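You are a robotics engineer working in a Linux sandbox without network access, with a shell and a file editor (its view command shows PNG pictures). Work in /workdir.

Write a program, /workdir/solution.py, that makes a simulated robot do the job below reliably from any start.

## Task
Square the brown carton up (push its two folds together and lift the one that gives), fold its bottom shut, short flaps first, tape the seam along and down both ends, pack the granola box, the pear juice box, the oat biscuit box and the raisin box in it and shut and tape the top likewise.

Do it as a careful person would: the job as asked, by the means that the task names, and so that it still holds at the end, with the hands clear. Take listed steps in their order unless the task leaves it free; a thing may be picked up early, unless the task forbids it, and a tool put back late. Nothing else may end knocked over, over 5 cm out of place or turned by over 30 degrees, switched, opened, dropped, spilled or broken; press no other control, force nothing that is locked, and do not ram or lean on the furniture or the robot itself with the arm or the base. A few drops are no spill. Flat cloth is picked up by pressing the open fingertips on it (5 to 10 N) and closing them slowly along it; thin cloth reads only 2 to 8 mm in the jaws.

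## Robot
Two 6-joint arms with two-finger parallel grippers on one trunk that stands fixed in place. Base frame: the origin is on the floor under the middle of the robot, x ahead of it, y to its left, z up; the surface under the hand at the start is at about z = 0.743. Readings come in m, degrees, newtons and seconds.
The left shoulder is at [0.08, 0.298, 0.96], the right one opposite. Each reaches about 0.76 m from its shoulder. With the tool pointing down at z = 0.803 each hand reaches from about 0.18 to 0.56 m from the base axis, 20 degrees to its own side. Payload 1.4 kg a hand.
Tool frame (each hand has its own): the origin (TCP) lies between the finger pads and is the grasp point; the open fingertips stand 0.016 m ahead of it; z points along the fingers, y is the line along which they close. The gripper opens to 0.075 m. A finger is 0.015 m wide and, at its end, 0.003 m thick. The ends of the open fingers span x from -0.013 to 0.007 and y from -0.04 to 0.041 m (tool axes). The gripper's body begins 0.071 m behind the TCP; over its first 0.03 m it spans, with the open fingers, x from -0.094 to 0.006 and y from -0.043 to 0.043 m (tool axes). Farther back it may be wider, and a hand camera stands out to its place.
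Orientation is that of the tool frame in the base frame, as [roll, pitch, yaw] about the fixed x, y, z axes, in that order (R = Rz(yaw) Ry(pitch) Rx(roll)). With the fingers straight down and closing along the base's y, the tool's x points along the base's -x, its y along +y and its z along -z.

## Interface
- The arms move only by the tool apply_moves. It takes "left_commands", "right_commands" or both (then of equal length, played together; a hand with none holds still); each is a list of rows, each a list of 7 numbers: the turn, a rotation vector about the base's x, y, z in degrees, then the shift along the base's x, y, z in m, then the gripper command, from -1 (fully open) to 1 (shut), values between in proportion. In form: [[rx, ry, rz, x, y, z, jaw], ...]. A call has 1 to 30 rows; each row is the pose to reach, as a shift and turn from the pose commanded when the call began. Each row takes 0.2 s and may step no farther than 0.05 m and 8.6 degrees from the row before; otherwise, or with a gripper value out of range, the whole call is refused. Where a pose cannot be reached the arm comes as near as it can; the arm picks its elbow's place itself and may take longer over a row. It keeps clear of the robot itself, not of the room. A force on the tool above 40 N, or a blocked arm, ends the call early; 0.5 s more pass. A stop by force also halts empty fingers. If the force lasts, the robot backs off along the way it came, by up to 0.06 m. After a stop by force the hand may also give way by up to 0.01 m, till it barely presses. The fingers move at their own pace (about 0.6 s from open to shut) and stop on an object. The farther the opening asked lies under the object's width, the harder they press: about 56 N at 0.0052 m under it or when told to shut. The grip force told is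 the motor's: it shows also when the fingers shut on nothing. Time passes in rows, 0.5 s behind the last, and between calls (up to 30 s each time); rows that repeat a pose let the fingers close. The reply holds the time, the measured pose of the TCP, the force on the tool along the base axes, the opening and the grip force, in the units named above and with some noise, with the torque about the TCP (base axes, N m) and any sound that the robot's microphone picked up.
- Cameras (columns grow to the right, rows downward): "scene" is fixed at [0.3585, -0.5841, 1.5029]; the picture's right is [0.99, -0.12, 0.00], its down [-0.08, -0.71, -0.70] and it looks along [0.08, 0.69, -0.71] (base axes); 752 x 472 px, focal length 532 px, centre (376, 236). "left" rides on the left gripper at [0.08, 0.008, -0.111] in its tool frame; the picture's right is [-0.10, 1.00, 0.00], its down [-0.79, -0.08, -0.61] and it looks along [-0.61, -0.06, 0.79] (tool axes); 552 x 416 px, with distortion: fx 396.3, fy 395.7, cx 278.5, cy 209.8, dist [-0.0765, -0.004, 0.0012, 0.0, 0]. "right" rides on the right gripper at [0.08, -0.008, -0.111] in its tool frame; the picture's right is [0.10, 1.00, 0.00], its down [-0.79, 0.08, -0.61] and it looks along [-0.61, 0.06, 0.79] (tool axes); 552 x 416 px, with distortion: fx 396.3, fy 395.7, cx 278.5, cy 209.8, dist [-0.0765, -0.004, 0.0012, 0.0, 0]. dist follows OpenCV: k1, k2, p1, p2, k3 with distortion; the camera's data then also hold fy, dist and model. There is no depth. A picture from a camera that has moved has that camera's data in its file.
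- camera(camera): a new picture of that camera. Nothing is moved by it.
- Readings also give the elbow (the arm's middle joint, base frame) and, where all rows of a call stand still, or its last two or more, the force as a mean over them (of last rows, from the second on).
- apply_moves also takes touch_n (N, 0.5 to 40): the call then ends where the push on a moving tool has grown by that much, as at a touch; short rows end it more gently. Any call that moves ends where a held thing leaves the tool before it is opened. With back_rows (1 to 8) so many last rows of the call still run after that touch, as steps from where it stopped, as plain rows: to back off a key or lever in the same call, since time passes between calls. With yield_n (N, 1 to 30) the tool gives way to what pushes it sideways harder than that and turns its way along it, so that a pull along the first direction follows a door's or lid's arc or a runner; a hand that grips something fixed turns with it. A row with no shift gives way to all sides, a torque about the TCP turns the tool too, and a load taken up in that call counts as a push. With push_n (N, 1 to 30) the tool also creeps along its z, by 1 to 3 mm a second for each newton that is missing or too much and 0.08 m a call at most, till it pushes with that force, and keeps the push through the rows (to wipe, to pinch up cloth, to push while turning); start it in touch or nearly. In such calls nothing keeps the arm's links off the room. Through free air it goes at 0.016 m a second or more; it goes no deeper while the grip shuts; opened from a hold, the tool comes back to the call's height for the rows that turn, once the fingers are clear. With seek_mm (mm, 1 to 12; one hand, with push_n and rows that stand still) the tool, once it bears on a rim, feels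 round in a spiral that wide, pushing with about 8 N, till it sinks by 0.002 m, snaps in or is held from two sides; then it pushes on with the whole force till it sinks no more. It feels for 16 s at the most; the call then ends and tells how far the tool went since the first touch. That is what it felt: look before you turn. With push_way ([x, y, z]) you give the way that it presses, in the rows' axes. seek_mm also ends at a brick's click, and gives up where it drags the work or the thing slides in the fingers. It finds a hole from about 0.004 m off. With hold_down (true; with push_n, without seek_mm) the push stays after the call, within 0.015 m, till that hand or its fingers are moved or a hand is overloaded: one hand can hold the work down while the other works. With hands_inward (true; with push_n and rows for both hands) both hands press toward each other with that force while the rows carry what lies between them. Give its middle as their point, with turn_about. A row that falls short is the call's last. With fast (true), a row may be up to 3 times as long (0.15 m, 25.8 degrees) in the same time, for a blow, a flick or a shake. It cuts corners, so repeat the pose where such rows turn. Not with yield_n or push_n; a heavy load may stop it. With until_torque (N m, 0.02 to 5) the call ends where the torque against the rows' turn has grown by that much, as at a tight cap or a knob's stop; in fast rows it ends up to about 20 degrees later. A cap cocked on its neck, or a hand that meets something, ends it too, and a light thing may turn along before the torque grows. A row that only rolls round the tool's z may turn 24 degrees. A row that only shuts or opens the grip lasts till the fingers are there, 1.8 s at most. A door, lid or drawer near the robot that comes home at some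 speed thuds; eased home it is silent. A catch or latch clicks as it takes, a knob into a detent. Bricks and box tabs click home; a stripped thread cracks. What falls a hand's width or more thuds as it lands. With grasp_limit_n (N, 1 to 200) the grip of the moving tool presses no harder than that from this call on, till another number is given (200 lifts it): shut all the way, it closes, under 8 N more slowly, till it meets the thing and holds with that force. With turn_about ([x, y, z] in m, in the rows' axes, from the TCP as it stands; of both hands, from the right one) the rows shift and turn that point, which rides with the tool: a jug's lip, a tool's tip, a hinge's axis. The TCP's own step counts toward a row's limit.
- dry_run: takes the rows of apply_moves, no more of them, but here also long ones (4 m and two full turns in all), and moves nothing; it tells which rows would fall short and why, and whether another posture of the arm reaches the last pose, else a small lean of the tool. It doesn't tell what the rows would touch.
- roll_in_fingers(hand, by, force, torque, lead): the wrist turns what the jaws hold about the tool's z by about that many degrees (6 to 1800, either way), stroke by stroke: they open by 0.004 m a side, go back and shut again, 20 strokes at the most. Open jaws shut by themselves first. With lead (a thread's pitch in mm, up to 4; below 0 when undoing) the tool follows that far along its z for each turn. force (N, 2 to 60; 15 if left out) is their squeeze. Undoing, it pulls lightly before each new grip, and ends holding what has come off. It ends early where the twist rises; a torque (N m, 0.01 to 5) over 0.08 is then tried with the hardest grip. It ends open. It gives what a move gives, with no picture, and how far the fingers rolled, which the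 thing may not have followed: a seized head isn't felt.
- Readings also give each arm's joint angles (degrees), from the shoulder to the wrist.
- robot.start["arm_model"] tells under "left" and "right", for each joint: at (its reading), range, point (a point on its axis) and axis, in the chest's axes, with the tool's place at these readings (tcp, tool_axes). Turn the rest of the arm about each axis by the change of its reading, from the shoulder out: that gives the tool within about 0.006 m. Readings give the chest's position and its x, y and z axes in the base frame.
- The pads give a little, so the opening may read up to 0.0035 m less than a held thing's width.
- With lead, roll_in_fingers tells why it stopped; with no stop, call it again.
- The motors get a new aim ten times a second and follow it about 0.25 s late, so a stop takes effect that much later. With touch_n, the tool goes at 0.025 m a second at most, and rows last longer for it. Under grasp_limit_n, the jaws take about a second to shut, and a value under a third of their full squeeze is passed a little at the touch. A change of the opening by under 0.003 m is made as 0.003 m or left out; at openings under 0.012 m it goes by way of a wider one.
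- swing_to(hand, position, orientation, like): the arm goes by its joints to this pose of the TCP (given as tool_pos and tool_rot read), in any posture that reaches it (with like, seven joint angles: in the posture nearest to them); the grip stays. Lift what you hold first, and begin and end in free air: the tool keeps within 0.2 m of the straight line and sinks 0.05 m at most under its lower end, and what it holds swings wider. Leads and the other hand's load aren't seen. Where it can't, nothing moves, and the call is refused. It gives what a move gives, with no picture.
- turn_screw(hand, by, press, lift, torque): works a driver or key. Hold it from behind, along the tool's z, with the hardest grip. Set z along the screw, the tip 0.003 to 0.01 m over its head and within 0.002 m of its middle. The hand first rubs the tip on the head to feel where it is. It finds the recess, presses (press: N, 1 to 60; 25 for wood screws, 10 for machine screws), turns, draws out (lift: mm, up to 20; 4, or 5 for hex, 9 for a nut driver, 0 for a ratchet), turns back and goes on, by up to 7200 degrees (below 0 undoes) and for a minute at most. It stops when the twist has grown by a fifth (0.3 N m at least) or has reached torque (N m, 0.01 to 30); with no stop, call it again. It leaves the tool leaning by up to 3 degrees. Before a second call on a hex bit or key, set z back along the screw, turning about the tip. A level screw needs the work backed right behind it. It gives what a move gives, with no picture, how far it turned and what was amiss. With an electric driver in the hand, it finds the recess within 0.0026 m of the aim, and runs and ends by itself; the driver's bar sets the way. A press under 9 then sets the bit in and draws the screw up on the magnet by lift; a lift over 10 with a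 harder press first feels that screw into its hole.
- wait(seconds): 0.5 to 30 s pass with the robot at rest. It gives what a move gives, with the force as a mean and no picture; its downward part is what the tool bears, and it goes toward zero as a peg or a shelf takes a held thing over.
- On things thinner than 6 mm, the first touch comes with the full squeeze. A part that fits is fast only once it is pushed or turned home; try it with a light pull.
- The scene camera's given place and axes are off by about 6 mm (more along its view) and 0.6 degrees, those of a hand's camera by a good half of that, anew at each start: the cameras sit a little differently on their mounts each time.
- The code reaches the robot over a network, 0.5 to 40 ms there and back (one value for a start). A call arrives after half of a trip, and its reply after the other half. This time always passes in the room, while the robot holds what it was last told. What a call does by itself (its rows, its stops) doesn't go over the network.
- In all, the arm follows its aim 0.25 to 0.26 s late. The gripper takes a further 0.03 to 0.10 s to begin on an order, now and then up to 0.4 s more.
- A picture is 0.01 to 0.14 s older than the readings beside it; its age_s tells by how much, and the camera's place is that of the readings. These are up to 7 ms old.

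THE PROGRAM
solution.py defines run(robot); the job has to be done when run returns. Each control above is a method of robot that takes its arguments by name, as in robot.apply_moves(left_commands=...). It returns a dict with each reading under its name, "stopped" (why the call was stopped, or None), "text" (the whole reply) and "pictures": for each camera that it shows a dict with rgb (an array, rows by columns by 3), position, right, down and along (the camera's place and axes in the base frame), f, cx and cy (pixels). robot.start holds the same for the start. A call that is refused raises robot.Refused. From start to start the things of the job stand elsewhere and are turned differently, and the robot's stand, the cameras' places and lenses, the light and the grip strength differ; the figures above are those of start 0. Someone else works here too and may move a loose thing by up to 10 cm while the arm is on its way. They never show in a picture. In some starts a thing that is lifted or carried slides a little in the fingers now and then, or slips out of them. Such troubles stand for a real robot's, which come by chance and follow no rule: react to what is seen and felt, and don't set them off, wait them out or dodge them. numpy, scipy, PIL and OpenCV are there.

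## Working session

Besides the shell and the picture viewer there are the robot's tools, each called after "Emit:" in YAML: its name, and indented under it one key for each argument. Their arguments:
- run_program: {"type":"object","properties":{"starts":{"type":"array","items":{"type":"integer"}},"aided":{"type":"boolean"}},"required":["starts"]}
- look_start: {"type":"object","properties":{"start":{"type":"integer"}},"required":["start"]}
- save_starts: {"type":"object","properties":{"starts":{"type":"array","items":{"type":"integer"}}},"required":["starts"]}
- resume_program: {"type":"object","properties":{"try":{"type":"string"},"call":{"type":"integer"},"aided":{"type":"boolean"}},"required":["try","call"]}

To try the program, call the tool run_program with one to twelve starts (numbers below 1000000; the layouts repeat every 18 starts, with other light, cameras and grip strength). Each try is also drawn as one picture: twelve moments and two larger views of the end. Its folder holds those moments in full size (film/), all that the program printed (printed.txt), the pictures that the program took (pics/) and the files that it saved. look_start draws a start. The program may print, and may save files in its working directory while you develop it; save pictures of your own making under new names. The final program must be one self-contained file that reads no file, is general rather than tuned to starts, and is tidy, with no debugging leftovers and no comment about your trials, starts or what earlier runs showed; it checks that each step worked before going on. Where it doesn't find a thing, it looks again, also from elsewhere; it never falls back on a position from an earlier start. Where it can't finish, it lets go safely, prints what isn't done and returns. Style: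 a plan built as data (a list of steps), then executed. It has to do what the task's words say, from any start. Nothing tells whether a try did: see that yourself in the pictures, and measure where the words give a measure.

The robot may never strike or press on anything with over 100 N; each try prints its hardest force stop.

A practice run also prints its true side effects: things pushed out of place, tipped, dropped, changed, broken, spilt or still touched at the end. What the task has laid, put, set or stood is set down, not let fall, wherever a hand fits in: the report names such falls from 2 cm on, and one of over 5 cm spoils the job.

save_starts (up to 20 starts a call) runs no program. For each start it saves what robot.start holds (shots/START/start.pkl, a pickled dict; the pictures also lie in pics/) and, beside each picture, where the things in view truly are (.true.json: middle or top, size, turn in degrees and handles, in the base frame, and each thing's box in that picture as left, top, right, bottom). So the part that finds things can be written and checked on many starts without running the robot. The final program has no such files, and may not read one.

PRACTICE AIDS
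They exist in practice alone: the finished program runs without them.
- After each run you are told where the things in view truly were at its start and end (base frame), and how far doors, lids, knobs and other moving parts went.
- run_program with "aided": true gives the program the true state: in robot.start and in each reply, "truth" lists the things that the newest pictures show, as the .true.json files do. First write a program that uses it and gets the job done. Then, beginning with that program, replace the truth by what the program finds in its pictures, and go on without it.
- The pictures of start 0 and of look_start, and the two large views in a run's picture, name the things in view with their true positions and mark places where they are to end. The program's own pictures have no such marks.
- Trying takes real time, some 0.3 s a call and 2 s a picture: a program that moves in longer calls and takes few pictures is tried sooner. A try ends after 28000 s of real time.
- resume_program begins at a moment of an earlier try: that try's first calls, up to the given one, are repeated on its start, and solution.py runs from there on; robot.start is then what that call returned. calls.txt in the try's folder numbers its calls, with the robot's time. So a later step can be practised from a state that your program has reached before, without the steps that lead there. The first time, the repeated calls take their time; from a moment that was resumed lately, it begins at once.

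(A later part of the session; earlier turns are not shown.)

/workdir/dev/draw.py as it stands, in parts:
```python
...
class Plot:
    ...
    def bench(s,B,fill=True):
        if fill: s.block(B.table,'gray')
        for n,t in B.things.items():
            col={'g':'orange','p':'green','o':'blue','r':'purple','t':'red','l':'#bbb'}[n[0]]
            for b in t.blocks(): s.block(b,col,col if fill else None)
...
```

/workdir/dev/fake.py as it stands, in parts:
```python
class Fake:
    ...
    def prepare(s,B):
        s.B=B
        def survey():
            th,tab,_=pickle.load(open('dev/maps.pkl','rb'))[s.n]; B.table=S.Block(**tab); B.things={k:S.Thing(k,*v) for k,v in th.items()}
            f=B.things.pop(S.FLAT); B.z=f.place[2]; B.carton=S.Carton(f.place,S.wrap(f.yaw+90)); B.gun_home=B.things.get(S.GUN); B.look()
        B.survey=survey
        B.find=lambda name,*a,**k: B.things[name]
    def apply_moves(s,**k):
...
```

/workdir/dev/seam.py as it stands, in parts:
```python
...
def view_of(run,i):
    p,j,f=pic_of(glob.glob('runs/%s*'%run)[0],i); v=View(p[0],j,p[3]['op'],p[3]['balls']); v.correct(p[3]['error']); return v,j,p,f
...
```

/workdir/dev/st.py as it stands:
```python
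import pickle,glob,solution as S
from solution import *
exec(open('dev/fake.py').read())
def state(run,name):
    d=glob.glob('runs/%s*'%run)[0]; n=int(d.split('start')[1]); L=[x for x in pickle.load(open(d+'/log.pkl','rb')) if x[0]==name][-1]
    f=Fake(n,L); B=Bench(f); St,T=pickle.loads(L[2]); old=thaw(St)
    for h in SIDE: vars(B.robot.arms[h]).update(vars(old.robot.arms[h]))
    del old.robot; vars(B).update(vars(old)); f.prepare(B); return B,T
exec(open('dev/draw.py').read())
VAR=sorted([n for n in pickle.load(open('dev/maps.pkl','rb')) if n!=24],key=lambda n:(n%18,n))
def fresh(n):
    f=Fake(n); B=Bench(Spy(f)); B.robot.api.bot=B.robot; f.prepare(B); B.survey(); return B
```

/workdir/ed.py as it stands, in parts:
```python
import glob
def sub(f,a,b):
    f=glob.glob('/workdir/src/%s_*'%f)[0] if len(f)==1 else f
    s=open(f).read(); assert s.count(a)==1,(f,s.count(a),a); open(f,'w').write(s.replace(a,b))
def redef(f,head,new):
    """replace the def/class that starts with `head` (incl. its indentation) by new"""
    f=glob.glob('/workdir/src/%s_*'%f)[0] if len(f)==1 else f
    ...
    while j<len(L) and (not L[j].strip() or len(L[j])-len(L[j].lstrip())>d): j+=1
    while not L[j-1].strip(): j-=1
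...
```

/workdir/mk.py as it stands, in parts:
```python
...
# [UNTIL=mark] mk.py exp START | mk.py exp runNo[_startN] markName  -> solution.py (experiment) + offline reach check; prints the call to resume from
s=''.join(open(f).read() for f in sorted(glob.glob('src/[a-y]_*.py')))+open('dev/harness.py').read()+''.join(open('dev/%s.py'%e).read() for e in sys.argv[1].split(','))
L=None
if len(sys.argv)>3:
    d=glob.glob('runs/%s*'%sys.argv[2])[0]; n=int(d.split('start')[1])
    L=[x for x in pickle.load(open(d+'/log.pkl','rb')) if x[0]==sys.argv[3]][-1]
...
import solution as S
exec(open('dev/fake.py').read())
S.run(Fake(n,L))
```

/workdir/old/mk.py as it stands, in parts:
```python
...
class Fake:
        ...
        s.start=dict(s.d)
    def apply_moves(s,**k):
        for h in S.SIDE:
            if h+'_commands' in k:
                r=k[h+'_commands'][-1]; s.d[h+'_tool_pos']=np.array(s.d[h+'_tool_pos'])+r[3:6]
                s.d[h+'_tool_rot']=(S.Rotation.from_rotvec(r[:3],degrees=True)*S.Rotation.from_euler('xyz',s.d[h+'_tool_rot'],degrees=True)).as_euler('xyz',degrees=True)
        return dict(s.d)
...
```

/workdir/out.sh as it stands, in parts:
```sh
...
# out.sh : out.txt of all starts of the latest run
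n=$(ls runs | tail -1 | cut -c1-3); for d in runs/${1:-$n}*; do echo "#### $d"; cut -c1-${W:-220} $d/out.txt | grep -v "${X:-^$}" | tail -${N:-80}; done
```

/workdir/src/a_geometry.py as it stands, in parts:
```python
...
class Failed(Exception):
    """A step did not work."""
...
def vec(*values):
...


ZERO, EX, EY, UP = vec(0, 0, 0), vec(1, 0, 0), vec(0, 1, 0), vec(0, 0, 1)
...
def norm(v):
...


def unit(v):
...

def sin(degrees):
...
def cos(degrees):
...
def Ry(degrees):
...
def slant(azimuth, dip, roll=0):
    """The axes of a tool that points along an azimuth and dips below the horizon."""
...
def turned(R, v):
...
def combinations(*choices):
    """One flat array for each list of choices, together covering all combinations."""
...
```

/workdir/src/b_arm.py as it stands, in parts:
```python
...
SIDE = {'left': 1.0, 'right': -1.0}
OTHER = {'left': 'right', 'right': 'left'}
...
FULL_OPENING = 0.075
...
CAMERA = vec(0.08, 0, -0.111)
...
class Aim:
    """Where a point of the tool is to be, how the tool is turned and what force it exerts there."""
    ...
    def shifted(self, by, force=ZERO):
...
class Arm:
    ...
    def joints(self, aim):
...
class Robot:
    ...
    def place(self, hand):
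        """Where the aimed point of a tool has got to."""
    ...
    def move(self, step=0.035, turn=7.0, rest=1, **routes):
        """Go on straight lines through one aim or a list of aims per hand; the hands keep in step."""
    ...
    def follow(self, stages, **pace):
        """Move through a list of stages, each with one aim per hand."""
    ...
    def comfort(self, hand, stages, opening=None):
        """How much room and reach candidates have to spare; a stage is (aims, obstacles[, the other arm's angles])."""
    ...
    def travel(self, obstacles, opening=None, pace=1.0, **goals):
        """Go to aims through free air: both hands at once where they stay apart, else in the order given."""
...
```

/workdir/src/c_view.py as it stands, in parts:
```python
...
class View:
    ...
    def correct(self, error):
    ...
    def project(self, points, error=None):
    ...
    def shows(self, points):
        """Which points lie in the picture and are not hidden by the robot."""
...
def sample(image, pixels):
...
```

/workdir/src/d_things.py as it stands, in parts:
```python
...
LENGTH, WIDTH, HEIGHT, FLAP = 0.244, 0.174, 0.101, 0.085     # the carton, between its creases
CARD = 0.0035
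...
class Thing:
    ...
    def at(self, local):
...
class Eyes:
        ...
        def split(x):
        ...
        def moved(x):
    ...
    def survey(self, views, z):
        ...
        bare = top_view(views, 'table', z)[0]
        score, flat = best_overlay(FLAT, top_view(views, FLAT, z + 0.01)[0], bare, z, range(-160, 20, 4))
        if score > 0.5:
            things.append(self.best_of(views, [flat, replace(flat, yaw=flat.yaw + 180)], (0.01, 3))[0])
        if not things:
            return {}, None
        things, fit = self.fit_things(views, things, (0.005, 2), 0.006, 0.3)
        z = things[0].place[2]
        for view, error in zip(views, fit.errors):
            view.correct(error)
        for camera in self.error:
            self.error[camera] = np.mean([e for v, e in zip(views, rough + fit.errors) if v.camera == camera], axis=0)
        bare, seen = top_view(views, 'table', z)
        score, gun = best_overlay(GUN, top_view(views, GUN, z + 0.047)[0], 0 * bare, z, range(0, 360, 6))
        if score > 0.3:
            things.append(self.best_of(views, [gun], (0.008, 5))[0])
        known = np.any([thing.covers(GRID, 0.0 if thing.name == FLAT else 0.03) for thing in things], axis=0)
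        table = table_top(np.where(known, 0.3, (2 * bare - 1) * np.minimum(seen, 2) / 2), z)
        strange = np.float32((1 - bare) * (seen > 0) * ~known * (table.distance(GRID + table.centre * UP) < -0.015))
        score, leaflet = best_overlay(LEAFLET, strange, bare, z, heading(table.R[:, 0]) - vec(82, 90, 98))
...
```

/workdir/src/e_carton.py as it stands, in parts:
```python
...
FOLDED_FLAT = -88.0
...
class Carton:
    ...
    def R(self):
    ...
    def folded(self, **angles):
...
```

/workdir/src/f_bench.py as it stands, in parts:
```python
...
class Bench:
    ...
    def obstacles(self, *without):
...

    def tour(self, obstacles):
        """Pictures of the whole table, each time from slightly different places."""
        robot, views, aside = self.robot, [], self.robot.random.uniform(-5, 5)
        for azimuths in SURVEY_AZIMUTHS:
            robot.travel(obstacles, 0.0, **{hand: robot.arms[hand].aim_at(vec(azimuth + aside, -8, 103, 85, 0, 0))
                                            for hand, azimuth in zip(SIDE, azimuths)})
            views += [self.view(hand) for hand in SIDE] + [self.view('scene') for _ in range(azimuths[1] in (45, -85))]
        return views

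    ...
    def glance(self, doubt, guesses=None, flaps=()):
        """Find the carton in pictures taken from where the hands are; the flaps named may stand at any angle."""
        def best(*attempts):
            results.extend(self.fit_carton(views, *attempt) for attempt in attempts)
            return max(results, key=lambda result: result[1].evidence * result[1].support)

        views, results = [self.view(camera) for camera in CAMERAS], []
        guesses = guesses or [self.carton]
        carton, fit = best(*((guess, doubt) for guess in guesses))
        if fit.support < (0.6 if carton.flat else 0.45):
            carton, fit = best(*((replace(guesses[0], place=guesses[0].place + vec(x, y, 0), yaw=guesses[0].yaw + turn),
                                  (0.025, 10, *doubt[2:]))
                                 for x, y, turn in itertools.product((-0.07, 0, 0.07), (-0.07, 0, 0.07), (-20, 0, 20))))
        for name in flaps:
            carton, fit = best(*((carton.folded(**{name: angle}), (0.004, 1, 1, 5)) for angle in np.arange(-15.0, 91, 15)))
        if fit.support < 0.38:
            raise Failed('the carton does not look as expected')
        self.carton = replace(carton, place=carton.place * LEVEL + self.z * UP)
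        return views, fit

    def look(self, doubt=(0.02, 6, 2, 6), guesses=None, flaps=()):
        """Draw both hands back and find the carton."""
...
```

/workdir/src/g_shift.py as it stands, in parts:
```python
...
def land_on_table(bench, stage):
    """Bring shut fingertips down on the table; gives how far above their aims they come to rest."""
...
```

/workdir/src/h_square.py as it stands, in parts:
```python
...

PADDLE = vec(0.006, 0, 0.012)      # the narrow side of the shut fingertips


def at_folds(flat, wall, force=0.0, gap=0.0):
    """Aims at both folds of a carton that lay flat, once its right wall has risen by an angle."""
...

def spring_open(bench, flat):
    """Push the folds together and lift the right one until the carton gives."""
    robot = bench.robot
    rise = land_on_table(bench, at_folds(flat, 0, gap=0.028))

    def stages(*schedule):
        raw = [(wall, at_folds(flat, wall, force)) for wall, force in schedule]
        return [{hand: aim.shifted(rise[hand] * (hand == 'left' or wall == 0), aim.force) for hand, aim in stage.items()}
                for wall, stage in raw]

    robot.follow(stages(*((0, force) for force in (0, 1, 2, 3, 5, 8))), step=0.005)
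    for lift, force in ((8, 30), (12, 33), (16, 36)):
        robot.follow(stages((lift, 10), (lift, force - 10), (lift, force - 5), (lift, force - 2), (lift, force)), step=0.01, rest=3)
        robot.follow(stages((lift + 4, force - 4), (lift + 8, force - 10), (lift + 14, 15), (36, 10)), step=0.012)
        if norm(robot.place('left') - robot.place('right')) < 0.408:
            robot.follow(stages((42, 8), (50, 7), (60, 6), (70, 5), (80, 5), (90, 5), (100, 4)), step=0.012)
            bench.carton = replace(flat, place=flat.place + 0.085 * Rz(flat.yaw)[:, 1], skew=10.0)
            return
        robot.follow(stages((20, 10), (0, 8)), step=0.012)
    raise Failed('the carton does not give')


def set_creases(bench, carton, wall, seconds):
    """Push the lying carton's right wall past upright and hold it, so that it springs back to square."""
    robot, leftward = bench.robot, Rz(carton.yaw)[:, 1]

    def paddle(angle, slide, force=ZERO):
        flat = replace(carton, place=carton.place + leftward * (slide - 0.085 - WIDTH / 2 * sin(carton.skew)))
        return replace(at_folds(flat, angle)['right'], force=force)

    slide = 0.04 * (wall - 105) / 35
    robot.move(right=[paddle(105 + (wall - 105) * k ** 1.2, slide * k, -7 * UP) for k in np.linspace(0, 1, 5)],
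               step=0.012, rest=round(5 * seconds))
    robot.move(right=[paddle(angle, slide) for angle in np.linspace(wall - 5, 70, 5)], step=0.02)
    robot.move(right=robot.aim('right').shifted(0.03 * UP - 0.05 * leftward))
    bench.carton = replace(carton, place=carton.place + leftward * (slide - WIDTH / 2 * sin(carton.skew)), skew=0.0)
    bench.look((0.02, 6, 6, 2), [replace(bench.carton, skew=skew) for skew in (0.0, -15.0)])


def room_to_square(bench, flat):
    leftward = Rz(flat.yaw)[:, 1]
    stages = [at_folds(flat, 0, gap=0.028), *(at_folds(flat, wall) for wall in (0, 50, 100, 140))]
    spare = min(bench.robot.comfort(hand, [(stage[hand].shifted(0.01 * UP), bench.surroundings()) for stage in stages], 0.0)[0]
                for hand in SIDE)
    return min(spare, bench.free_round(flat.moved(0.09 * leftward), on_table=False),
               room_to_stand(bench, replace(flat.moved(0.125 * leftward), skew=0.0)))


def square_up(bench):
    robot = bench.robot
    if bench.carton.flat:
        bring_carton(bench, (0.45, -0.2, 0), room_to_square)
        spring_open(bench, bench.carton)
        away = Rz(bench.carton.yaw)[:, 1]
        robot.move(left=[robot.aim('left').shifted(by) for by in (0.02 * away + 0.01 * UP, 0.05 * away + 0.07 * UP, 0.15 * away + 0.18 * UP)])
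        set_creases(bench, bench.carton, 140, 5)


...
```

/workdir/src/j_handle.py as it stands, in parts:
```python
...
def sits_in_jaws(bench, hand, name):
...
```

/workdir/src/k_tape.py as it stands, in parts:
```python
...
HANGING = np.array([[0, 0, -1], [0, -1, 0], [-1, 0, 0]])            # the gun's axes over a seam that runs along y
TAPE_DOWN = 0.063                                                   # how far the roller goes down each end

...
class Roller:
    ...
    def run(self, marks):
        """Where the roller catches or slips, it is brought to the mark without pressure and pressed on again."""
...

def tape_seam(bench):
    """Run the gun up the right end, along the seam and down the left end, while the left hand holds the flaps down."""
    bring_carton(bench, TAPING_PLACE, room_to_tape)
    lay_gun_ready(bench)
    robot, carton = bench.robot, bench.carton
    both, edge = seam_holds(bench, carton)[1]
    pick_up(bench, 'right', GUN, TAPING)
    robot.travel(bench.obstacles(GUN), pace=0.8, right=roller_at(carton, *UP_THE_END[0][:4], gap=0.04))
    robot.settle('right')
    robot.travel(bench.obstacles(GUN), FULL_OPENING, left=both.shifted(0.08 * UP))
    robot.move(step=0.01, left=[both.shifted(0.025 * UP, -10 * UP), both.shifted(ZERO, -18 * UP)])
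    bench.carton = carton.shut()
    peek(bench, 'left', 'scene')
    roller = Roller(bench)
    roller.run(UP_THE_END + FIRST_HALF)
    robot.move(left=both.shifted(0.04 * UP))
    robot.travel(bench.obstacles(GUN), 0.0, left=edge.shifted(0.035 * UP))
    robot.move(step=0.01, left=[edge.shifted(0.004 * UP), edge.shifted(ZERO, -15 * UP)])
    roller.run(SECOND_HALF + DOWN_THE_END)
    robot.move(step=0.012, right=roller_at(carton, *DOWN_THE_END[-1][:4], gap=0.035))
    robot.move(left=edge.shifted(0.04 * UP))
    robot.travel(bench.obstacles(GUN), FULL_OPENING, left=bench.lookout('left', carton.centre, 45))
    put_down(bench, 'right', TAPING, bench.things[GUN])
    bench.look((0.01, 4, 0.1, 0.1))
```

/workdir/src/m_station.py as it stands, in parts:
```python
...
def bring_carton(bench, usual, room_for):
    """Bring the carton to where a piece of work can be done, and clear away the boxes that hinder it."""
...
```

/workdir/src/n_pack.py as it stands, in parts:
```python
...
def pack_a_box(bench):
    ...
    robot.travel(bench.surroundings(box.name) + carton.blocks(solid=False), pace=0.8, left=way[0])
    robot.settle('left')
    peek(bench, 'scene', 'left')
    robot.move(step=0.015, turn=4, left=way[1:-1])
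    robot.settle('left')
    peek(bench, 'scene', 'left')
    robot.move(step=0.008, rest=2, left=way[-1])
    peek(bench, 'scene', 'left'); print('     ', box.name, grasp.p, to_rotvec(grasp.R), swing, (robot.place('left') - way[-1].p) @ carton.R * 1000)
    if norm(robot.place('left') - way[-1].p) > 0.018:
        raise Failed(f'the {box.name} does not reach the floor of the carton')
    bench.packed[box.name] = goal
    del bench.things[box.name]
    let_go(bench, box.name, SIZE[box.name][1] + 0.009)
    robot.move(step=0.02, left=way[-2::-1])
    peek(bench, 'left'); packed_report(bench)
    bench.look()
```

```bash
cd /workdir && cat > /tmp/e.py <<'E'
from ed import *
redef('h','def spring_open','''def spring_open(robot, stages):
    """Push the folds together and lift the right one until the carton gives."""
    robot.follow(stages(*((0, force) for force in (0, 1, 2, 3, 5, 8))), step=0.005)
    for lift, force in ((8, 30), (12, 33), (16, 36)):
        robot.follow(stages(*((lift, force - less) for less in (20, 10, 5, 2, 0))), step=0.01, rest=3)
        robot.follow(stages((lift + 4, force - 4), (lift + 8, force - 10), (lift + 14, 15), (36, 10)), step=0.012)
        if norm(robot.place('left') - robot.place('right')) < 0.408:
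            return
        print('      no give at', force)
        robot.follow(stages((20, 10), (0, 8)), step=0.012)
    raise Failed('the carton does not give')


def raise_walls(bench, flat):
    """Bring the lying carton's short walls upright, with the left fingertip as a stop at its lower fold."""
    robot, leftward = bench.robot, flat.R[:, 1]
    begin = 0 if bench.carton.flat else max(0, 80 + bench.carton.skew)
    rise = land_on_table(bench, at_folds(flat, begin, gap=0.028))

    def stages(*schedule):
        return [{hand: aim.shifted(rise[hand] * (hand == 'left' or wall == 0), aim.force)
                 for hand, aim in at_folds(flat, wall, force).items()} for wall, force in schedule]

    if begin < 25:
        spring_open(robot, stages)
    else:
        robot.follow(stages((begin, 3)), step=0.005)
    bench.carton = replace(flat.moved(0.085 * leftward), skew=10.0)
    robot.follow(stages(*((wall, 10 - 0.06 * wall) for wall in np.linspace(max(begin, 42), 100, 7))), step=0.012)
    robot.move(left=[robot.aim('left').shifted(away * leftward + up * UP) for away, up in ((0.02, 0.01), (0.05, 0.07), (0.15, 0.18))])
''')
redef('h','def set_creases','''def set_creases(bench, flat):
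    """Push the right wall well past upright and hold it there, so that it springs back to square."""
    robot, leftward = bench.robot, flat.R[:, 1]

    def paddle(wall, slide=0.04, force=ZERO):
        return replace(at_folds(flat.moved(slide * leftward), wall)['right'], force=force)

    robot.move(right=[paddle(105 + 35 * k ** 1.2, 0.04 * k, -7 * UP) for k in np.linspace(0, 1, 5)], step=0.012, rest=25)
    bench.carton = replace(flat.moved(0.11 * leftward), skew=0.0)
    robot.move(right=[paddle(wall) for wall in np.linspace(135, 70, 5)], step=0.02)
    robot.move(right=robot.aim('right').shifted(0.03 * UP - 0.05 * leftward))
''')
redef('h','def square_up','''def flattened(carton):
    """Where a lying carton would be if it fell flat."""
    return replace(carton.moved(-WIDTH / 2 * (1 + sin(carton.skew)) * carton.R[:, 1]), skew=FOLDED_FLAT)


def square_up(bench):
    if bench.carton.flat:
        bring_carton(bench, (0.45, -0.2, 0), room_to_square)
    if bench.carton.skew < -OUT_OF_SQUARE:
        flat = flattened(bench.carton)
        raise_walls(bench, flat)
        set_creases(bench, flat.moved(-0.015 * flat.R[:, 1]))
        bench.look((0.02, 6, 6, 2), [replace(bench.carton, skew=skew) for skew in (0.0, -15.0)] + [flat])
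    if bench.carton.skew < -OUT_OF_SQUARE:
        raise Failed('the carton springs back')
''')
sub('h',"flat.moved(0.11 * leftward), skew=0.0)\n    robot.move(right=[paddle(wall)","flat.moved(0.125 * leftward), skew=0.0)\n    robot.move(right=[paddle(wall)")
sub('h',"PADDLE = vec(0.006, 0, 0.012)      # the narrow side of the shut fingertips\n","PADDLE = vec(0.006, 0, 0.012)      # the narrow side of the shut fingertips\nOUT_OF_SQUARE = 6\n")
sub('k','TAPE_DOWN = 0.063 ','TAPE_DOWN = 0.059 ')
sub('f','''    def tour(self''','''    def facing(self, hand, target, normal):
        """A pose from which a hand's camera sees a surface as squarely as it can."""
        azimuth, dip, roll, distance = combinations(range(-180, 180, 20), range(20, 81, 15), range(-180, 180, 45), (0.22, 0.3))
        sight = slant(azimuth, dip, roll)
        aims = Aim(target - distance[:, None] * sight[..., 2], sight @ Ry(30), point=CAMERA)
        spare = self.robot.comfort(hand, [(aims, self.obstacles(), self.robot.arms[OTHER[hand]].q)], FULL_OPENING)
        return aims[np.argmax(np.minimum(spare, 0.055) - 0.03 * np.maximum(sight[..., 2] @ normal, -0.7) - np.abs(roll) / 30000)]

    def tour(self''')
sub('k','''def tape_seam(bench):''','''def bare_places(carton, views):
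    """Which places along the seam and down its ends show no tape; tape is much less blue than the card beside it."""
    ends = [(side, down, 90 * side) for side in (-1, 1) for down in (0.015, 0.027, 0.04)]
    along, down, bearing = np.transpose(ends + [(along, 0, 0) for along in np.linspace(-0.9, 0.9, 19)])
    normals = turned(carton.R, vec(0, sin(bearing), cos(bearing)))
    points = carton.at(vec(-0.04, -0.008, 0.008, 0.04)[:, None], along * (LENGTH + CARD) / 2, (HEIGHT + CARD) / 2 - down)
    contrast = np.zeros(len(along))
    for view in views:
        tones = sample(view.tones, view.project(points))[..., 1:].sum(axis=-1)
        seen = view.shows(points).all(axis=0) & (np.sum(unit(view.place - points[1]) * normals, axis=-1) > 0.15)
        contrast = np.maximum(contrast, seen * (vec(-0.5, 0.5, 0.5, -0.5) @ tones))
    print('      contrast', *(contrast * 100).round().astype(int))
    return contrast < 0.08


def check_tape(bench):
    """Look at the seam from above and, where that leaves a doubt, at the ends from their sides."""
    views, _ = bench.look((0.01, 4, 0.5, 0.1), [bench.carton, bench.carton.folded(near=55.0, far=55.0)])
    carton = bench.carton
    for hand, side in reversed(SIDE.items()):
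        if bare_places(carton, views).any():
            aim = bench.facing(hand, carton.at(0, side * LENGTH / 2, 0.04), side * carton.R[:, 1])
            bench.robot.travel(bench.obstacles(), **{hand: aim})
            views.append(bench.view(hand))
    if bare_places(carton, views).any():
        raise Failed('the seam is not taped all the way')


def tape_seam(bench):''')
sub('k',"    bench.look((0.01, 4, 0.1, 0.1))","    check_tape(bench)")
sub('n',"    if norm(robot.place('left') - way[-1].p) > 0.018:","    if norm(robot.place('left') - way[-1].p) > 0.018 or not sits_in_jaws(bench, 'left', box.name):")
sub('dev/fake.py',"        B.survey=survey\n","        B.survey=survey; S.check_tape=lambda b: b.look()\n")
E
python3 /tmp/e.py; sed -n 110,193p src/c_view.py; python3 mk.py p 14
```

```text
        probes = points[:, ::3].reshape(-1, 3)
        seen = (moved.shows(probes) & ~behind(panels, moved.place, probes)).reshape(-1, 3).all(axis=1)
        middles = points[:, 3]
        twin = np.triu(np.linalg.norm(middles[:, None] - middles, axis=-1) < 0.003, 1)
        seen &= ~np.any(twin & seen[:, None], axis=0)
        self.edge, self.share = edge[seen], share[seen]
        self.normal, self.found, self.weight = np.zeros((0, 2)), np.zeros((0, 4)), np.zeros((0, 4))
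        if seen.any():
            self.search(moved.project(points[seen]), moved.project(panels.mean(axis=1))[self.edge // 4], likeness, reach)

    def search(self, pixels, inner, likeness, reach):
        way = pixels[:, -1] - pixels[:, 0]
        normal = way[:, ::-1] * (1, -1) / np.linalg.norm(way, axis=1, keepdims=True)
        self.normal = normal * np.where(np.sum(normal * (pixels[:, 3] - inner), axis=1) < 0, -1, 1)[:, None]
        offsets = np.arange(-reach - 4, reach + 5)
        grid = (pixels[:, :, None] + self.normal[:, None, None] * offsets[:, None]).reshape(-1, len(offsets), 2)
        tones = sample(self.view.tones, grid).reshape(len(pixels), 7, -1, 3).mean(axis=1)
        free = sample(self.view.free, grid).reshape(len(pixels), 7, -1).min(axis=1)[:, 4:-4]
        step = np.linalg.norm((tones[:, 4:-2] + tones[:, 5:-1] - tones[:, 2:-4] - tones[:, 1:-5]) * (0.5, 1, 1), axis=-1)
        before, here, after = step[:, :-2], step[:, 1:-1], step[:, 2:]
        weight = (here > before) * (here >= after) * free * here ** 2 / (here ** 2 + 0.16 ** 2)
        weight = weight * (0.15 + 0.85 * likeness(tones[:, 1:-7]))
        exact = offsets[4:-4] + np.clip(0.5 * (after - before) / np.maximum(2 * here - before - after, 1e-6), -0.5, 0.5)
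        best = np.argsort(-weight, axis=1)[:, :4]
        self.weight = np.take_along_axis(weight, best, axis=1)
        self.found = np.take_along_axis(exact, best, axis=1) + np.sum(pixels[:, 3] * self.normal, axis=1, keepdims=True)

    def expected(self, panels, error):
        start, end = panels.reshape(-1, 3)[self.edge], np.roll(panels, -1, axis=1).reshape(-1, 3)[self.edge]
        return np.sum(self.view.project(start + (end - start) * self.share[:, None], error) * self.normal, axis=1)


@dataclass
class Fit:
    values: np.ndarray      # the model's parameters
    errors: np.ndarray      # the pose error of each view
    support: float          # the share of the expected edges that were found
    evidence: float         # how many pieces of edge were found


def agree(slopes, found, weight, trials, blurs):
    """Pull trial solutions toward the nearest steps in tone; gives the best one and how well each piece fits."""
    for blur in blurs:
        miss = found - (trials @ slopes.T)[..., None]
        match = weight * np.exp(-0.5 * (miss / blur) ** 2)
        total = match.sum(axis=-1)
        score = np.log(0.25 + np.minimum(total, 1)).sum(axis=1) - 0.5 * np.sum(trials ** 2, axis=1)
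        keep = np.argsort(-score)[:24]
        trust = match[keep] / (0.25 + total[keep, :, None]) / blur ** 2
        normal = (slopes.T * trust.sum(axis=-1)[:, None]) @ slopes + np.eye(slopes.shape[1])
        trials = np.linalg.solve(normal, (np.sum(trust * found, axis=-1) @ slopes)[..., None])[..., 0]
    return trials[0], np.minimum(total[keep[0]], 1)


def fit_model(views, model, start, doubt, view_doubt, likeness):
    """Fit model(values) -> panels to the edges in views, along with the views' own pose errors.

    doubt is the standard deviation of each value; view_doubt maps unit unknowns to the views' errors.
    """
    count = len(start)
    scale = linalg.block_diag(np.diag(doubt), view_doubt)
    origin = np.r_[start, np.zeros(6 * len(views))]
    nudges = np.r_[np.asarray(doubt) * 0.01 + 1e-9, np.tile(np.repeat([0.01, 1e-4], 3), len(views))]
    unknown, match = np.zeros(scale.shape[1]), np.zeros(1)
    for reach, tries, blurs in ((36, 500, (9, 8, 7, 6, 5, 4, 3, 2.5, 2, 2)), (14, 60, (5, 4, 3, 2, 1.5, 1.5)),
                                (5, 0, (2, 1.5, 1.5))):
        x = origin + scale @ unknown
        panels, errors = model(x[:count]), x[count:].reshape(-1, 6)
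        edges = [Edges(view, panels, error, likeness, reach) for view, error in zip(views, errors)]
        now = [e.expected(panels, error) for e, error in zip(edges, errors)]
        if sum(map(len, now)) < 4:
            return Fit(x[:count], errors, 0.0, 0.0)
        nudged = [model(x[:count] + nudge) for nudge in np.diag(nudges[:count])]
        by_value = np.vstack([np.array([e.expected(p, error) - n for p in nudged]).T
                              for e, error, n in zip(edges, errors, now)])
        by_error = linalg.block_diag(*[np.array([e.expected(panels, error + d) - n for d in np.diag(nudges[-6:])]).T
                                       for e, error, n in zip(edges, errors, now)])
        slopes = np.hstack([by_value, by_error]) / nudges @ scale
        found = np.vstack([e.found for e in edges]) + (slopes @ unknown - np.concatenate(now))[:, None]
        scatter = np.random.default_rng(0).normal(0, reach / 36, (tries, len(unknown)))
        unknown, match = agree(slopes, found, np.vstack([e.weight for e in edges]),
                               np.vstack([unknown, unknown + scatter]), blurs)
    x = origin + scale @ unknown
    return Fit(x[:count], x[count:].reshape(-1, 6), float(match.mean()), float(match.sum()))
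kinematics ok, cpu 18
```

```bash
cd /workdir && cat > /tmp/e.py <<'E'
from ed import *
sub('h',"def paddle(wall, slide=0.04, force=ZERO)","def paddle(wall, slide=0.025, force=ZERO)")
sub('h',"0.04 * k, -7 * UP)","0.04 * k - 0.015, -7 * UP)")
sub('h',"    bench.carton = replace(flat.moved(0.125 * leftward), skew=0.0)\n","    bench.carton = replace(flat.moved(0.11 * leftward), skew=0.0)\n")
sub('h',"set_creases(bench, flat.moved(-0.015 * flat.R[:, 1]))","set_creases(bench, flat)")
sub('f',"        return views, fit\n","        for view, error in zip(views, fit.errors):\n            view.correct(error)\n        return views, fit\n")
E
python3 /tmp/e.py; NOFAKE=1 python3 mk.py p 14
cat > dev/all.py <<'E'
# python3 dev/all.py [variants] : whole plan on the Fake
import sys,os,io,contextlib,re,multiprocessing as mp
os.environ['V']='100000'; os.environ['OMP_NUM_THREADS']=os.environ['OPENBLAS_NUM_THREADS']='1'
exec(open('dev/st.py').read())
def one(n):
    f=io.StringIO()
    with contextlib.redirect_stdout(f): S.run(Fake(n))
    o=f.getvalue(); open('/tmp/fake%d.txt'%n,'w').write(o); L=o.split('\n')
    bad=[l[:110] for l in L if l and not l.startswith((' ','==','{'))]
    return '%3d %s shifts %d picks %d drags %d | %s'%(n,L[-3][8:],o.count('> plan_shift'),o.count('> pick_up'),o.count('> drag'),' ; '.join(dict.fromkeys(bad)))
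with mp.Pool(2) as p:
    for r in p.imap(one,list(map(int,sys.argv[1:])) or VAR): print(r,flush=True)
E
cat > /tmp/a.py <<'E'
for f in ('st','ov','seam'): exec(open('dev/%s.py'%f).read())
B,T=state('074','tape2')
for i in (52,53,54): bare_places(B.carton,[view_of('074',i)[0]])
for i in (70,71,72): bare_places(B.carton,[view_of('073',i)[0]])
c=B.carton
for based in (True,False):
 B.carton=c=replace(c,based=based)
 for hand,side in SIDE.items():
    t=c.at(0,side*LENGTH/2,.04); a=B.facing(hand,t,side*c.R[:,1]); print(hand,a.p,unit(a.p-t)@c.R,B.robot.arms[hand].joints(a))
E
python3 /tmp/a.py; time python3 dev/all.py
```

```text
      contrast 0 0 0 65 68 69 32 28 26 23 19 16 14 11 5 3 0 0 0 0 0 0 0 0 0
      contrast 0 0 0 0 0 0 0 60 62 67 70 72 75 78 80 82 81 84 84 84 85 82 80 80 0
      contrast 34 31 30 0 0 0 76 71 69 67 63 61 59 57 53 51 48 44 41 38 37 32 29 27 27
      contrast 0 0 0 0 1 71 5 6 11 11 10 2 0 0 7 12 15 33 15 10 4 4 3 0 0
      contrast 0 0 0 0 0 0 0 3 3 3 3 3 4 4 2 3 4 3 3 3 3 5 3 1 0
      contrast 1 1 5 0 0 0 6 0 0 0 0 0 0 0 0 0 0 0 0 0 0 0 0 0 0
left [0.432 0.237 0.928] [0.622 0.705 0.342] (array([-18.129,  25.417,  95.915,  52.511,  40.493,  80.912]), np.float64(35.48874271233191))
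right [ 0.369 -0.493  0.928] [-0.825 -0.449  0.342] (array([-23.46 ,  22.218, 100.898,  51.407, -41.743, -84.299]), np.float64(33.70098874285614))
left [0.347 0.163 0.984] [0.343 0.875 0.342] (array([-32.879,  10.985, 104.323,  34.657,  29.147,  40.454]), np.float64(53.34346838184692))
right [ 0.407 -0.427  0.984] [-0.825 -0.449  0.342] (array([-12.152,  20.279,  91.039,  53.583, -39.71 , -69.601]), np.float64(34.41690341769976))
  0 end 748.0 cpu 16 shifts 7 picks 8 drags 0 | 
  1 end 757.3 cpu 15 shifts 6 picks 9 drags 1 | 
 19 end 798.6 cpu 25 shifts 6 picks 9 drags 4 | fold the long bottom flaps: the granola box cannot be grasped
  2 end 789.6 cpu 19 shifts 6 picks 11 drags 0 | 
  3 end 786.6 cpu 21 shifts 7 picks 9 drags 2 | 
 21 end 234.8 cpu 5 shifts 1 picks 2 drags 0 | tape the bottom: 'tape gun' ; GAVE UP (Failed) at tape
  4 end 262.1 cpu 6 shifts 2 picks 2 drags 1 | tape the bottom: 'tape gun' ; GAVE UP (Failed) at tape
 58 end 774.0 cpu 15 shifts 6 picks 10 drags 0 | 
  5 end 745.1 cpu 15 shifts 5 picks 9 drags 1 | 
 23 end 263.0 cpu 11 shifts 3 picks 7 drags 0 | tape the bottom: the right hand cannot reach [ 0.402 -0.66   0.86 ] ; GAVE UP (Failed) at tape
  6 end 800.4 cpu 19 shifts 8 picks 10 drags 0 | 
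  7 end 35.0 cpu 2 shifts 0 picks 0 drags 0 | square the carton up: there is no place on the table for this work ; GAVE UP (Failed) at square
 25 end 801.5 cpu 20 shifts 8 picks 10 drags 2 | 
  8 end 253.1 cpu 8 shifts 4 picks 1 drags 0 | tape the bottom: 'tape gun' ; GAVE UP (Failed) at tape
  9 end 807.5 cpu 17 shifts 9 picks 9 drags 0 | 
 10 end 709.4 cpu 15 shifts 6 picks 7 drags 0 | 
 11 end 39.8 cpu 3 shifts 0 picks 0 drags 0 | square the carton up: there is no place on the table for this work ; GAVE UP (Failed) at square
 29 end 223.6 cpu 7 shifts 3 picks 0 drags 0 | tape the bottom: 'tape gun' ; GAVE UP (Failed) at tape
 12 end 756.5 cpu 14 shifts 6 picks 9 drags 1 | 
 13 end 745.0 cpu 16 shifts 7 picks 8 drags 0 | 
 14 end 774.5 cpu 17 shifts 7 picks 9 drags 1 | 
 15 end 835.6 cpu 50 shifts 10 picks 10 drags 1 | fold the short top flaps: the left arm finds no free way
 16 end 274.7 cpu 12 shifts 3 picks 8 drags 0 | tape the bottom: the right hand cannot reach [ 0.464 -0.77   0.858] ; GAVE UP (Failed) at tape
106 end 245.6 cpu 6 shifts 2 picks 2 drags 0 | tape the bottom: 'tape gun' ; GAVE UP (Failed) at tape
 17 end 796.4 cpu 16 shifts 7 picks 10 drags 1 | 
 89 end 40.8 cpu 2 shifts 0 picks 0 drags 0 | square the carton up: there is no place on the table for this work ; GAVE UP (Failed) at square
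real	3m11.234s
user	6m8.876s
sys	0m2.978s
```

```bash
cd /workdir && sed -i 's/return contrast < 0.08/return contrast < 0.12/' src/k_tape.py && cat > sum.py <<'E'
import sys,glob,re
# sum.py [runNo] : one paragraph per start
n=sys.argv[1] if len(sys.argv)>1 else sorted(glob.glob('runs/*'))[-1][5:8]
for d in sorted(glob.glob('runs/%s*'%n),key=lambda d:int(d.split('start')[1])):
    o=[]
    try: L=open(d+'/out.txt').read().split('\n')
    except OSError: print(d,'no out.txt'); continue
    for l in L:
        if l.startswith('== mark'): w=l.split(); o.append('%s@%.0f'%(w[2],float(w[3])))
        elif '!!' in l:
            if re.sub(r"heard: |snap|rip|[\[\]', ]",'',l.split(' ',6)[6]): o.append('{%s}'%l.strip()[3:150].replace('apply_moves ',''))
        elif l and not l.startswith(' ') and '| z ' not in l: o.append('<%s>'%l.split(': ',1)[-1][:110])
        elif 'no give' in l: o.append('nogive')
    print(d[5:],' '.join(o),'\n')
E
python3 mk.py p 0
```

```text
kinematics ok, cpu 15
```

Emit:
run_program:
  starts: [0,1,2,17]
  aided: true

```text
start 0: the program ran to its end; ended at 185 s after 124 calls; force stops 0; side effects: none; picture: runs/075_start0/film.png
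truly, at the start (base frame, m): brown carton middle [0.381, 0.049, 0.745], turned -70.0 degrees; granola box middle [0.296, 0.315, 0.761], turned -62.0 degrees; brown carton inside top [0.339, 0.034, 0.831], turned -70.0 degrees; pear juice box middle [0.433, 0.293, 0.761], turned -133.0 degrees; oat biscuit box middle [0.577, 0.228, 0.758], turned -107.0 degrees; raisin box middle [0.52, 0.382, 0.755], turned -83.0 degrees; brown carton front bottom flap middle [0.293, 0.017, 0.745], turned to 0.0 degrees (shut 90.0, open 0.0); brown carton left bottom flap middle [0.284, 0.051, 0.752], turned to 0.0 degrees (shut 90.0, open 0.0); brown carton left wall middle [0.369, 0.082, 0.752], turned to 2.0 degrees (shut 90.0, open 0.0); brown carton back bottom flap middle [0.351, -0.143, 0.754], turned to 0.0 degrees (shut 90.0, open 0.0); brown carton right bottom flap middle [0.367, -0.174, 0.748], turned to -0.0 degrees (shut 90.0, open 0.0); brown carton back wall middle [0.439, -0.11, 0.754], turned to 178.0 degrees (shut 90.0, open 0.0); brown carton right wall middle [0.451, -0.144, 0.748], turned to 2.0 degrees (shut 90.0, open 0.0); brown carton left top flap middle [0.453, 0.113, 0.752], turned to 0.0 degrees (shut 90.0, open 0.0); brown carton front top flap middle [0.469, 0.081, 0.745], turned to 0.0 degrees (shut 90.0, open 0.0); brown carton back top flap middle [0.527, -0.078, 0.754], turned to 0.0 degrees (shut 90.0, open 0.0)
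truly, at the end (base frame, m): brown carton middle [0.484, -0.064, 0.89], turned 7.0 degrees; granola box middle [0.296, 0.315, 0.761], turned -62.0 degrees; pear juice box middle [0.433, 0.293, 0.761], turned -133.0 degrees; oat biscuit box middle [0.577, 0.228, 0.758], turned -107.0 degrees; raisin box middle [0.52, 0.382, 0.755], turned -83.0 degrees; brown carton front top flap middle [0.495, -0.157, 0.89], turned to -0.3 degrees (shut 90.0, open 0.0); brown carton left top flap middle [0.421, -0.162, 0.816], turned to 0.3 degrees (shut 90.0, open 0.0); brown carton left wall middle [0.41, -0.072, 0.816], turned to 56.1 degrees (shut 90.0, open 0.0); brown carton front bottom flap middle [0.473, 0.03, 0.89], turned to -0.8 degrees (shut 90.0, open 0.0); brown carton left bottom flap middle [0.4, 0.017, 0.817], turned to 1.2 degrees (shut 90.0, open 0.0)
truly, parts that move: brown carton front bottom flap turns from 90 (shut) to 0 (open) degrees: 0 at the start, -1 to 0.8 on the way, -0.8 at the end; brown carton left bottom flap turns from 90 (shut) to 0 (open) degrees: 0 at the start, 0 to 11.4 on the way, 1.2 at the end; brown carton left wall turns from 90 (shut) to 0 (open) degrees: 2 at the start, 2 to 135 on the way, 56.1 at the end; brown carton back bottom flap turns from 90 (shut) to 0 (open) degrees: 0 at the start, -8.1 to 11 on the way, 0 at the end; brown carton right bottom flap turns from 90 (shut) to 0 (open) degrees: -0 at the start, -0 to 6.2 on the way, 1.2 at the end; brown carton back wall turns from 90 (shut) to 0 (open) degrees: 178 at the start, 45 to 178 on the way, 123.9 at the end; brown carton right wall turns from 90 (shut) to 0 (open) degrees: 2 at the start, 2 to 91.4 on the way, 56.1 at the end; brown carton left top flap turns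 from 90 (shut) to 0 (open) degrees: 0 at the start, 0 to 0.3 on the way, 0.3 at the end

start 1: the program ran to its end; ended at 620 s after 366 calls; force stops 0; side effects: none; picture: runs/075_start1/film.png
truly, at the start (base frame, m): brown carton middle [0.518, -0.112, 0.748], turned -124.0 degrees; granola box middle [0.382, 0.074, 0.764], turned 20.0 degrees; brown carton inside top [0.481, -0.087, 0.835], turned -124.0 degrees; pear juice box middle [0.448, 0.277, 0.764], turned 77.0 degrees; oat biscuit box middle [0.602, 0.085, 0.761], turned 1.0 degrees; raisin box middle [0.626, 0.318, 0.758], turned 176.0 degrees; brown carton back bottom flap middle [0.346, -0.201, 0.758], turned to 0.0 degrees (shut 90.0, open 0.0); brown carton right bottom flap middle [0.329, -0.232, 0.751], turned to -0.0 degrees (shut 90.0, open 0.0); brown carton front bottom flap middle [0.44, -0.06, 0.748], turned to 0.0 degrees (shut 90.0, open 0.0); brown carton back wall middle [0.424, -0.253, 0.758], turned to 178.0 degrees (shut 90.0, open 0.0); brown carton right wall middle [0.404, -0.283, 0.751], turned to 2.0 degrees (shut 90.0, open 0.0); brown carton left bottom flap middle [0.463, -0.033, 0.755], turned to 0.0 degrees (shut 90.0, open 0.0); brown carton left wall middle [0.538, -0.083, 0.755], turned to 2.0 degrees (shut 90.0, open 0.0); brown carton back top flap middle [0.502, -0.305, 0.758], turned to 0.0 degrees (shut 90.0, open 0.0); brown carton right top flap middle [0.479, -0.332, 0.751], turned to -0.0 degrees (shut 90.0, open 0.0); brown carton front top flap middle [0.596, -0.164, 0.748], turned to 0.0 degrees (shut 90.0, open 0.0)
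truly, at the end (base frame, m): brown carton middle [0.429, -0.035, 0.894], turned 35.0 degrees; granola box middle [0.452, 0.393, 0.764], turned -17.0 degrees; pear juice box middle [0.448, 0.277, 0.764], turned 77.0 degrees; raisin box middle [0.626, 0.318, 0.758], turned 176.0 degrees; brown carton front bottom flap middle [0.375, 0.042, 0.894], turned to 0.3 degrees (shut 90.0, open 0.0); brown carton front top flap middle [0.483, -0.111, 0.894], turned to -0.5 degrees (shut 90.0, open 0.0); brown carton left wall middle [0.382, -0.068, 0.808], turned to 55.7 degrees (shut 90.0, open 0.0); brown carton left bottom flap middle [0.33, 0.006, 0.808], turned to 1.2 degrees (shut 90.0, open 0.0); brown carton left top flap middle [0.434, -0.141, 0.808], turned to 0.3 degrees (shut 90.0, open 0.0); brown carton right bottom flap middle [0.523, 0.143, 0.857], turned to 1.3 degrees (shut 90.0, open 0.0); brown carton back bottom flap middle [0.474, 0.113, 0.772], turned to 0.5 degrees (shut 90.0, open 0.0)
truly, parts that move: brown carton back bottom flap turns from 90 (shut) to 0 (open) degrees: 0 at the start, -16 to 10.2 on the way, 0.5 at the end; brown carton right bottom flap turns from 90 (shut) to 0 (open) degrees: -0 at the start, -0 to 1.3 on the way, 1.3 at the end; brown carton front bottom flap turns from 90 (shut) to 0 (open) degrees: 0 at the start, -0.1 to 4.7 on the way, 0.3 at the end; brown carton back wall turns from 90 (shut) to 0 (open) degrees: 178 at the start, 45 to 178 on the way, 124.3 at the end; brown carton right wall turns from 90 (shut) to 0 (open) degrees: 2 at the start, 2 to 135 on the way, 55.7 at the end; brown carton left bottom flap turns from 90 (shut) to 0 (open) degrees: 0 at the start, -3.1 to 5.2 on the way, 1.2 at the end;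 brown carton left wall turns from 90 (shut) to 0 (open) degrees: 2 at the start, 2 to 135 on the way, 55.7 at the end; brown carton back top flap turns from 90 (shut) to 0 (open) degrees: 0 at the start, 0 to 1.2 on the way, 1.2 at the end

start 2: the program ran to its end; ended at 309 s after 198 calls; force stops 0; side effects: none; picture: runs/075_start2/film.png
truly, at the start (base frame, m): brown carton middle [0.471, -0.153, 0.732], turned -104.0 degrees; granola box middle [0.475, 0.088, 0.748], turned 45.0 degrees; brown carton inside top [0.428, -0.142, 0.819], turned -104.0 degrees; pear juice box middle [0.465, 0.225, 0.748], turned -29.0 degrees; oat biscuit box middle [0.628, 0.03, 0.745], turned 21.0 degrees; raisin box middle [0.616, 0.145, 0.742], turned 98.0 degrees; brown carton front bottom flap middle [0.38, -0.131, 0.732], turned to 0.0 degrees (shut 90.0, open 0.0); brown carton left bottom flap middle [0.392, -0.098, 0.739], turned to 0.0 degrees (shut 90.0, open 0.0); brown carton back bottom flap middle [0.34, -0.296, 0.742], turned to 0.0 degrees (shut 90.0, open 0.0); brown carton left wall middle [0.48, -0.119, 0.739], turned to 2.0 degrees (shut 90.0, open 0.0); brown carton back wall middle [0.431, -0.318, 0.742], turned to 178.0 degrees (shut 90.0, open 0.0); brown carton front top flap middle [0.562, -0.175, 0.732], turned to 0.0 degrees (shut 90.0, open 0.0); brown carton left top flap middle [0.567, -0.14, 0.739], turned to 0.0 degrees (shut 90.0, open 0.0); brown carton back top flap middle [0.522, -0.34, 0.742], turned to 0.0 degrees (shut 90.0, open 0.0)
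truly, at the end (base frame, m): brown carton middle [0.528, -0.019, 0.871], turned 40.0 degrees; granola box middle [0.566, 0.299, 0.748], turned -4.0 degrees; pear juice box middle [0.465, 0.225, 0.748], turned -29.0 degrees; oat biscuit box middle [0.428, 0.325, 0.745], turned 1.0 degrees; brown carton front bottom flap middle [0.468, 0.053, 0.871], turned to 0.9 degrees (shut 90.0, open 0.0); brown carton left bottom flap middle [0.428, 0.015, 0.79], turned to 1.1 degrees (shut 90.0, open 0.0); brown carton left wall middle [0.485, -0.055, 0.789], turned to 52.5 degrees (shut 90.0, open 0.0); brown carton front top flap middle [0.587, -0.092, 0.871], turned to 0.1 degrees (shut 90.0, open 0.0); brown carton left top flap middle [0.542, -0.124, 0.789], turned to 0.3 degrees (shut 90.0, open 0.0)
truly, parts that move: brown carton front bottom flap turns from 90 (shut) to 0 (open) degrees: 0 at the start, 0 to 4.3 on the way, 0.9 at the end; brown carton left bottom flap turns from 90 (shut) to 0 (open) degrees: 0 at the start, -2.3 to 2.3 on the way, 1.1 at the end; brown carton back bottom flap turns from 90 (shut) to 0 (open) degrees: 0 at the start, -8.8 to 13.2 on the way, -0.2 at the end; brown carton left wall turns from 90 (shut) to 0 (open) degrees: 2 at the start, 2 to 135 on the way, 52.5 at the end; brown carton back wall turns from 90 (shut) to 0 (open) degrees: 178 at the start, 45 to 178 on the way, 127.5 at the end; brown carton front top flap turns from 90 (shut) to 0 (open) degrees: 0 at the start, 0 to 6.4 on the way, 0.1 at the end; brown carton left top flap turns from 90 (shut) to 0 (open) degrees: 0 at the start, 0 to 0.3 on the way, 0.3 at the end; brown carton back top flap turns from 90 (shut) to 0 (open) degrees: 0 at the start, 0 to 1.8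 on the way, 1.3 at the end

start 17: the program ran to its end; ended at 563 s after 388 calls; force stops 0; side effects: none; picture: runs/075_start17/film.png
truly, at the start (base frame, m): brown carton middle [0.449, -0.088, 0.733], turned -69.0 degrees; granola box middle [0.242, 0.072, 0.75], turned -106.0 degrees; brown carton inside top [0.408, -0.104, 0.82], turned -69.0 degrees; pear juice box middle [0.348, 0.309, 0.75], turned -173.0 degrees; oat biscuit box middle [0.485, 0.124, 0.747], turned 19.0 degrees; raisin box middle [0.484, 0.244, 0.744], turned -112.0 degrees; brown carton left bottom flap middle [0.353, -0.087, 0.74], turned to 0.0 degrees (shut 90.0, open 0.0); brown carton front bottom flap middle [0.362, -0.122, 0.733], turned to 0.0 degrees (shut 90.0, open 0.0); brown carton left wall middle [0.437, -0.055, 0.74], turned to 2.0 degrees (shut 90.0, open 0.0); brown carton back bottom flap middle [0.423, -0.28, 0.743], turned to 0.0 degrees (shut 90.0, open 0.0); brown carton left top flap middle [0.521, -0.023, 0.74], turned to 0.0 degrees (shut 90.0, open 0.0); brown carton front top flap middle [0.537, -0.054, 0.733], turned to 0.0 degrees (shut 90.0, open 0.0); brown carton back wall middle [0.511, -0.246, 0.743], turned to 178.0 degrees (shut 90.0, open 0.0); brown carton right bottom flap middle [0.439, -0.311, 0.736], turned to -0.0 degrees (shut 90.0, open 0.0); brown carton right wall middle [0.523, -0.279, 0.736], turned to 2.0 degrees (shut 90.0, open 0.0); brown carton back top flap middle [0.598, -0.212, 0.743], turned to 0.0 degrees (shut 90.0, open 0.0)
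truly, at the end (base frame, m): brown carton middle [0.39, -0.064, 0.868], turned -67.0 degrees; granola box middle [0.242, 0.072, 0.75], turned -106.0 degrees; brown carton inside top [0.47, -0.03, 0.913], turned -67.0 degrees; pear juice box middle [0.348, 0.309, 0.75], turned -173.0 degrees; oat biscuit box middle [0.497, 0.374, 0.747], turned 9.0 degrees; raisin box middle [0.543, 0.231, 0.744], turned -114.0 degrees; brown carton front bottom flap middle [0.389, -0.064, 0.962], turned to -1.6 degrees (shut 90.0, open 0.0); brown carton left bottom flap middle [0.431, 0.052, 0.956], turned to 17.1 degrees (shut 90.0, open 0.0); brown carton right bottom flap middle [0.521, -0.152, 0.957], turned to 10.9 degrees (shut 90.0, open 0.0); brown carton left wall middle [0.428, 0.065, 0.868], turned to 77.4 degrees (shut 90.0, open 0.0); brown carton right wall middle [0.523, -0.16, 0.868], turned to 77.4 degrees (shut 90.0, open 0.0); brown carton back bottom flap middle [0.562, -0.031, 0.962], turned to -1.4 degrees (shut 90.0, open 0.0); brown carton front top flap middle [0.39, -0.064, 0.774], turned to -0.0 degrees (shut 90.0, open 0.0); brown carton left top flap middle [0.428, 0.065, 0.778], turned to 0.0 degrees (shut 90.0, open 0.0); brown carton back wall middle [0.561, -0.032, 0.868], turned to 102.6 degrees (shut 90.0, open 0.0); brown carton right top flap middle [0.523, -0.16, 0.778], turned to -0.0 degrees (shut 90.0, open 0.0)
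truly, parts that move: brown carton left bottom flap turns from 90 (shut) to 0 (open) degrees: 0 at the start, 0 to 41.5 on the way, 17.1 at the end; brown carton front bottom flap turns from 90 (shut) to 0 (open) degrees: 0 at the start, -5.3 to 0.8 on the way, -1.6 at the end; brown carton left wall turns from 90 (shut) to 0 (open) degrees: 2 at the start, 2 to 135 on the way, 77.4 at the end; brown carton back bottom flap turns from 90 (shut) to 0 (open) degrees: 0 at the start, -9.4 to 8.1 on the way, -1.4 at the end; brown carton left top flap turns from 90 (shut) to 0 (open) degrees: 0 at the start, 0 to 0 on the way, 0 at the end; brown carton front top flap turns from 90 (shut) to 0 (open) degrees: 0 at the start, -2 to 1.4 on the way, -0 at the end; brown carton back wall turns from 90 (shut) to 0 (open) degrees: 178 at the start, 45 to 178 on the way, 102.6 at the end; brown carton right bottom flap turns from 90 (shut) to 0 (open) degrees: -0 at the start, -0 to 24.3 on the way, 10.9 at the end
```

```bash
cd /workdir && python3 sum.py
```

```text
075_start0 survey@17 square@90 {104.8 ['the right forearm leant on something, up to 7 N']} stand@112 <the carton does not look as expected> <the carton does not look as expected> <the carton does not look as expected> <the carton does not look as expected> <GAVE UP (Failed) at shorts> end@185 

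075_start1 survey@19 square@137 {148.3 ['right hand out of reach, approached as far as the arm can: row 8 (row 8: the arm would meet the other arm; short by 0.007 m and} <the arms stopped short: a pose was out of reach> {254.1 ['right hand out of reach, approached as far as the arm can: row 3 (row 3: joint 4 at its end (1 is at the shoulder); short by 0.} <the arms stopped short: a pose was out of reach> <the carton does not get to where there is room> <the carton does not get to where there is room> stand@545 <the carton does not look as expected> <the carton does not look as expected> <the carton does not look as expected> <the carton does not look as expected> <GAVE UP (Failed) at shorts> end@620 

075_start2 survey@17 <the granola box has been moved> square@130 <the carton does not get to where there is room> stand@233 <the carton does not look as expected> <the carton does not look as expected> <the carton does not look as expected> <the carton does not look as expected> <GAVE UP (Failed) at shorts> end@309 

075_start17 survey@19 square@134 stand@155 <the right flap does not fold> <the right flap does not fold> <the carton does not get to where there is room> <the carton does not get to where there is room> <the carton does not get to where there is room> <GAVE UP (Failed) at shorts> end@563 
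```

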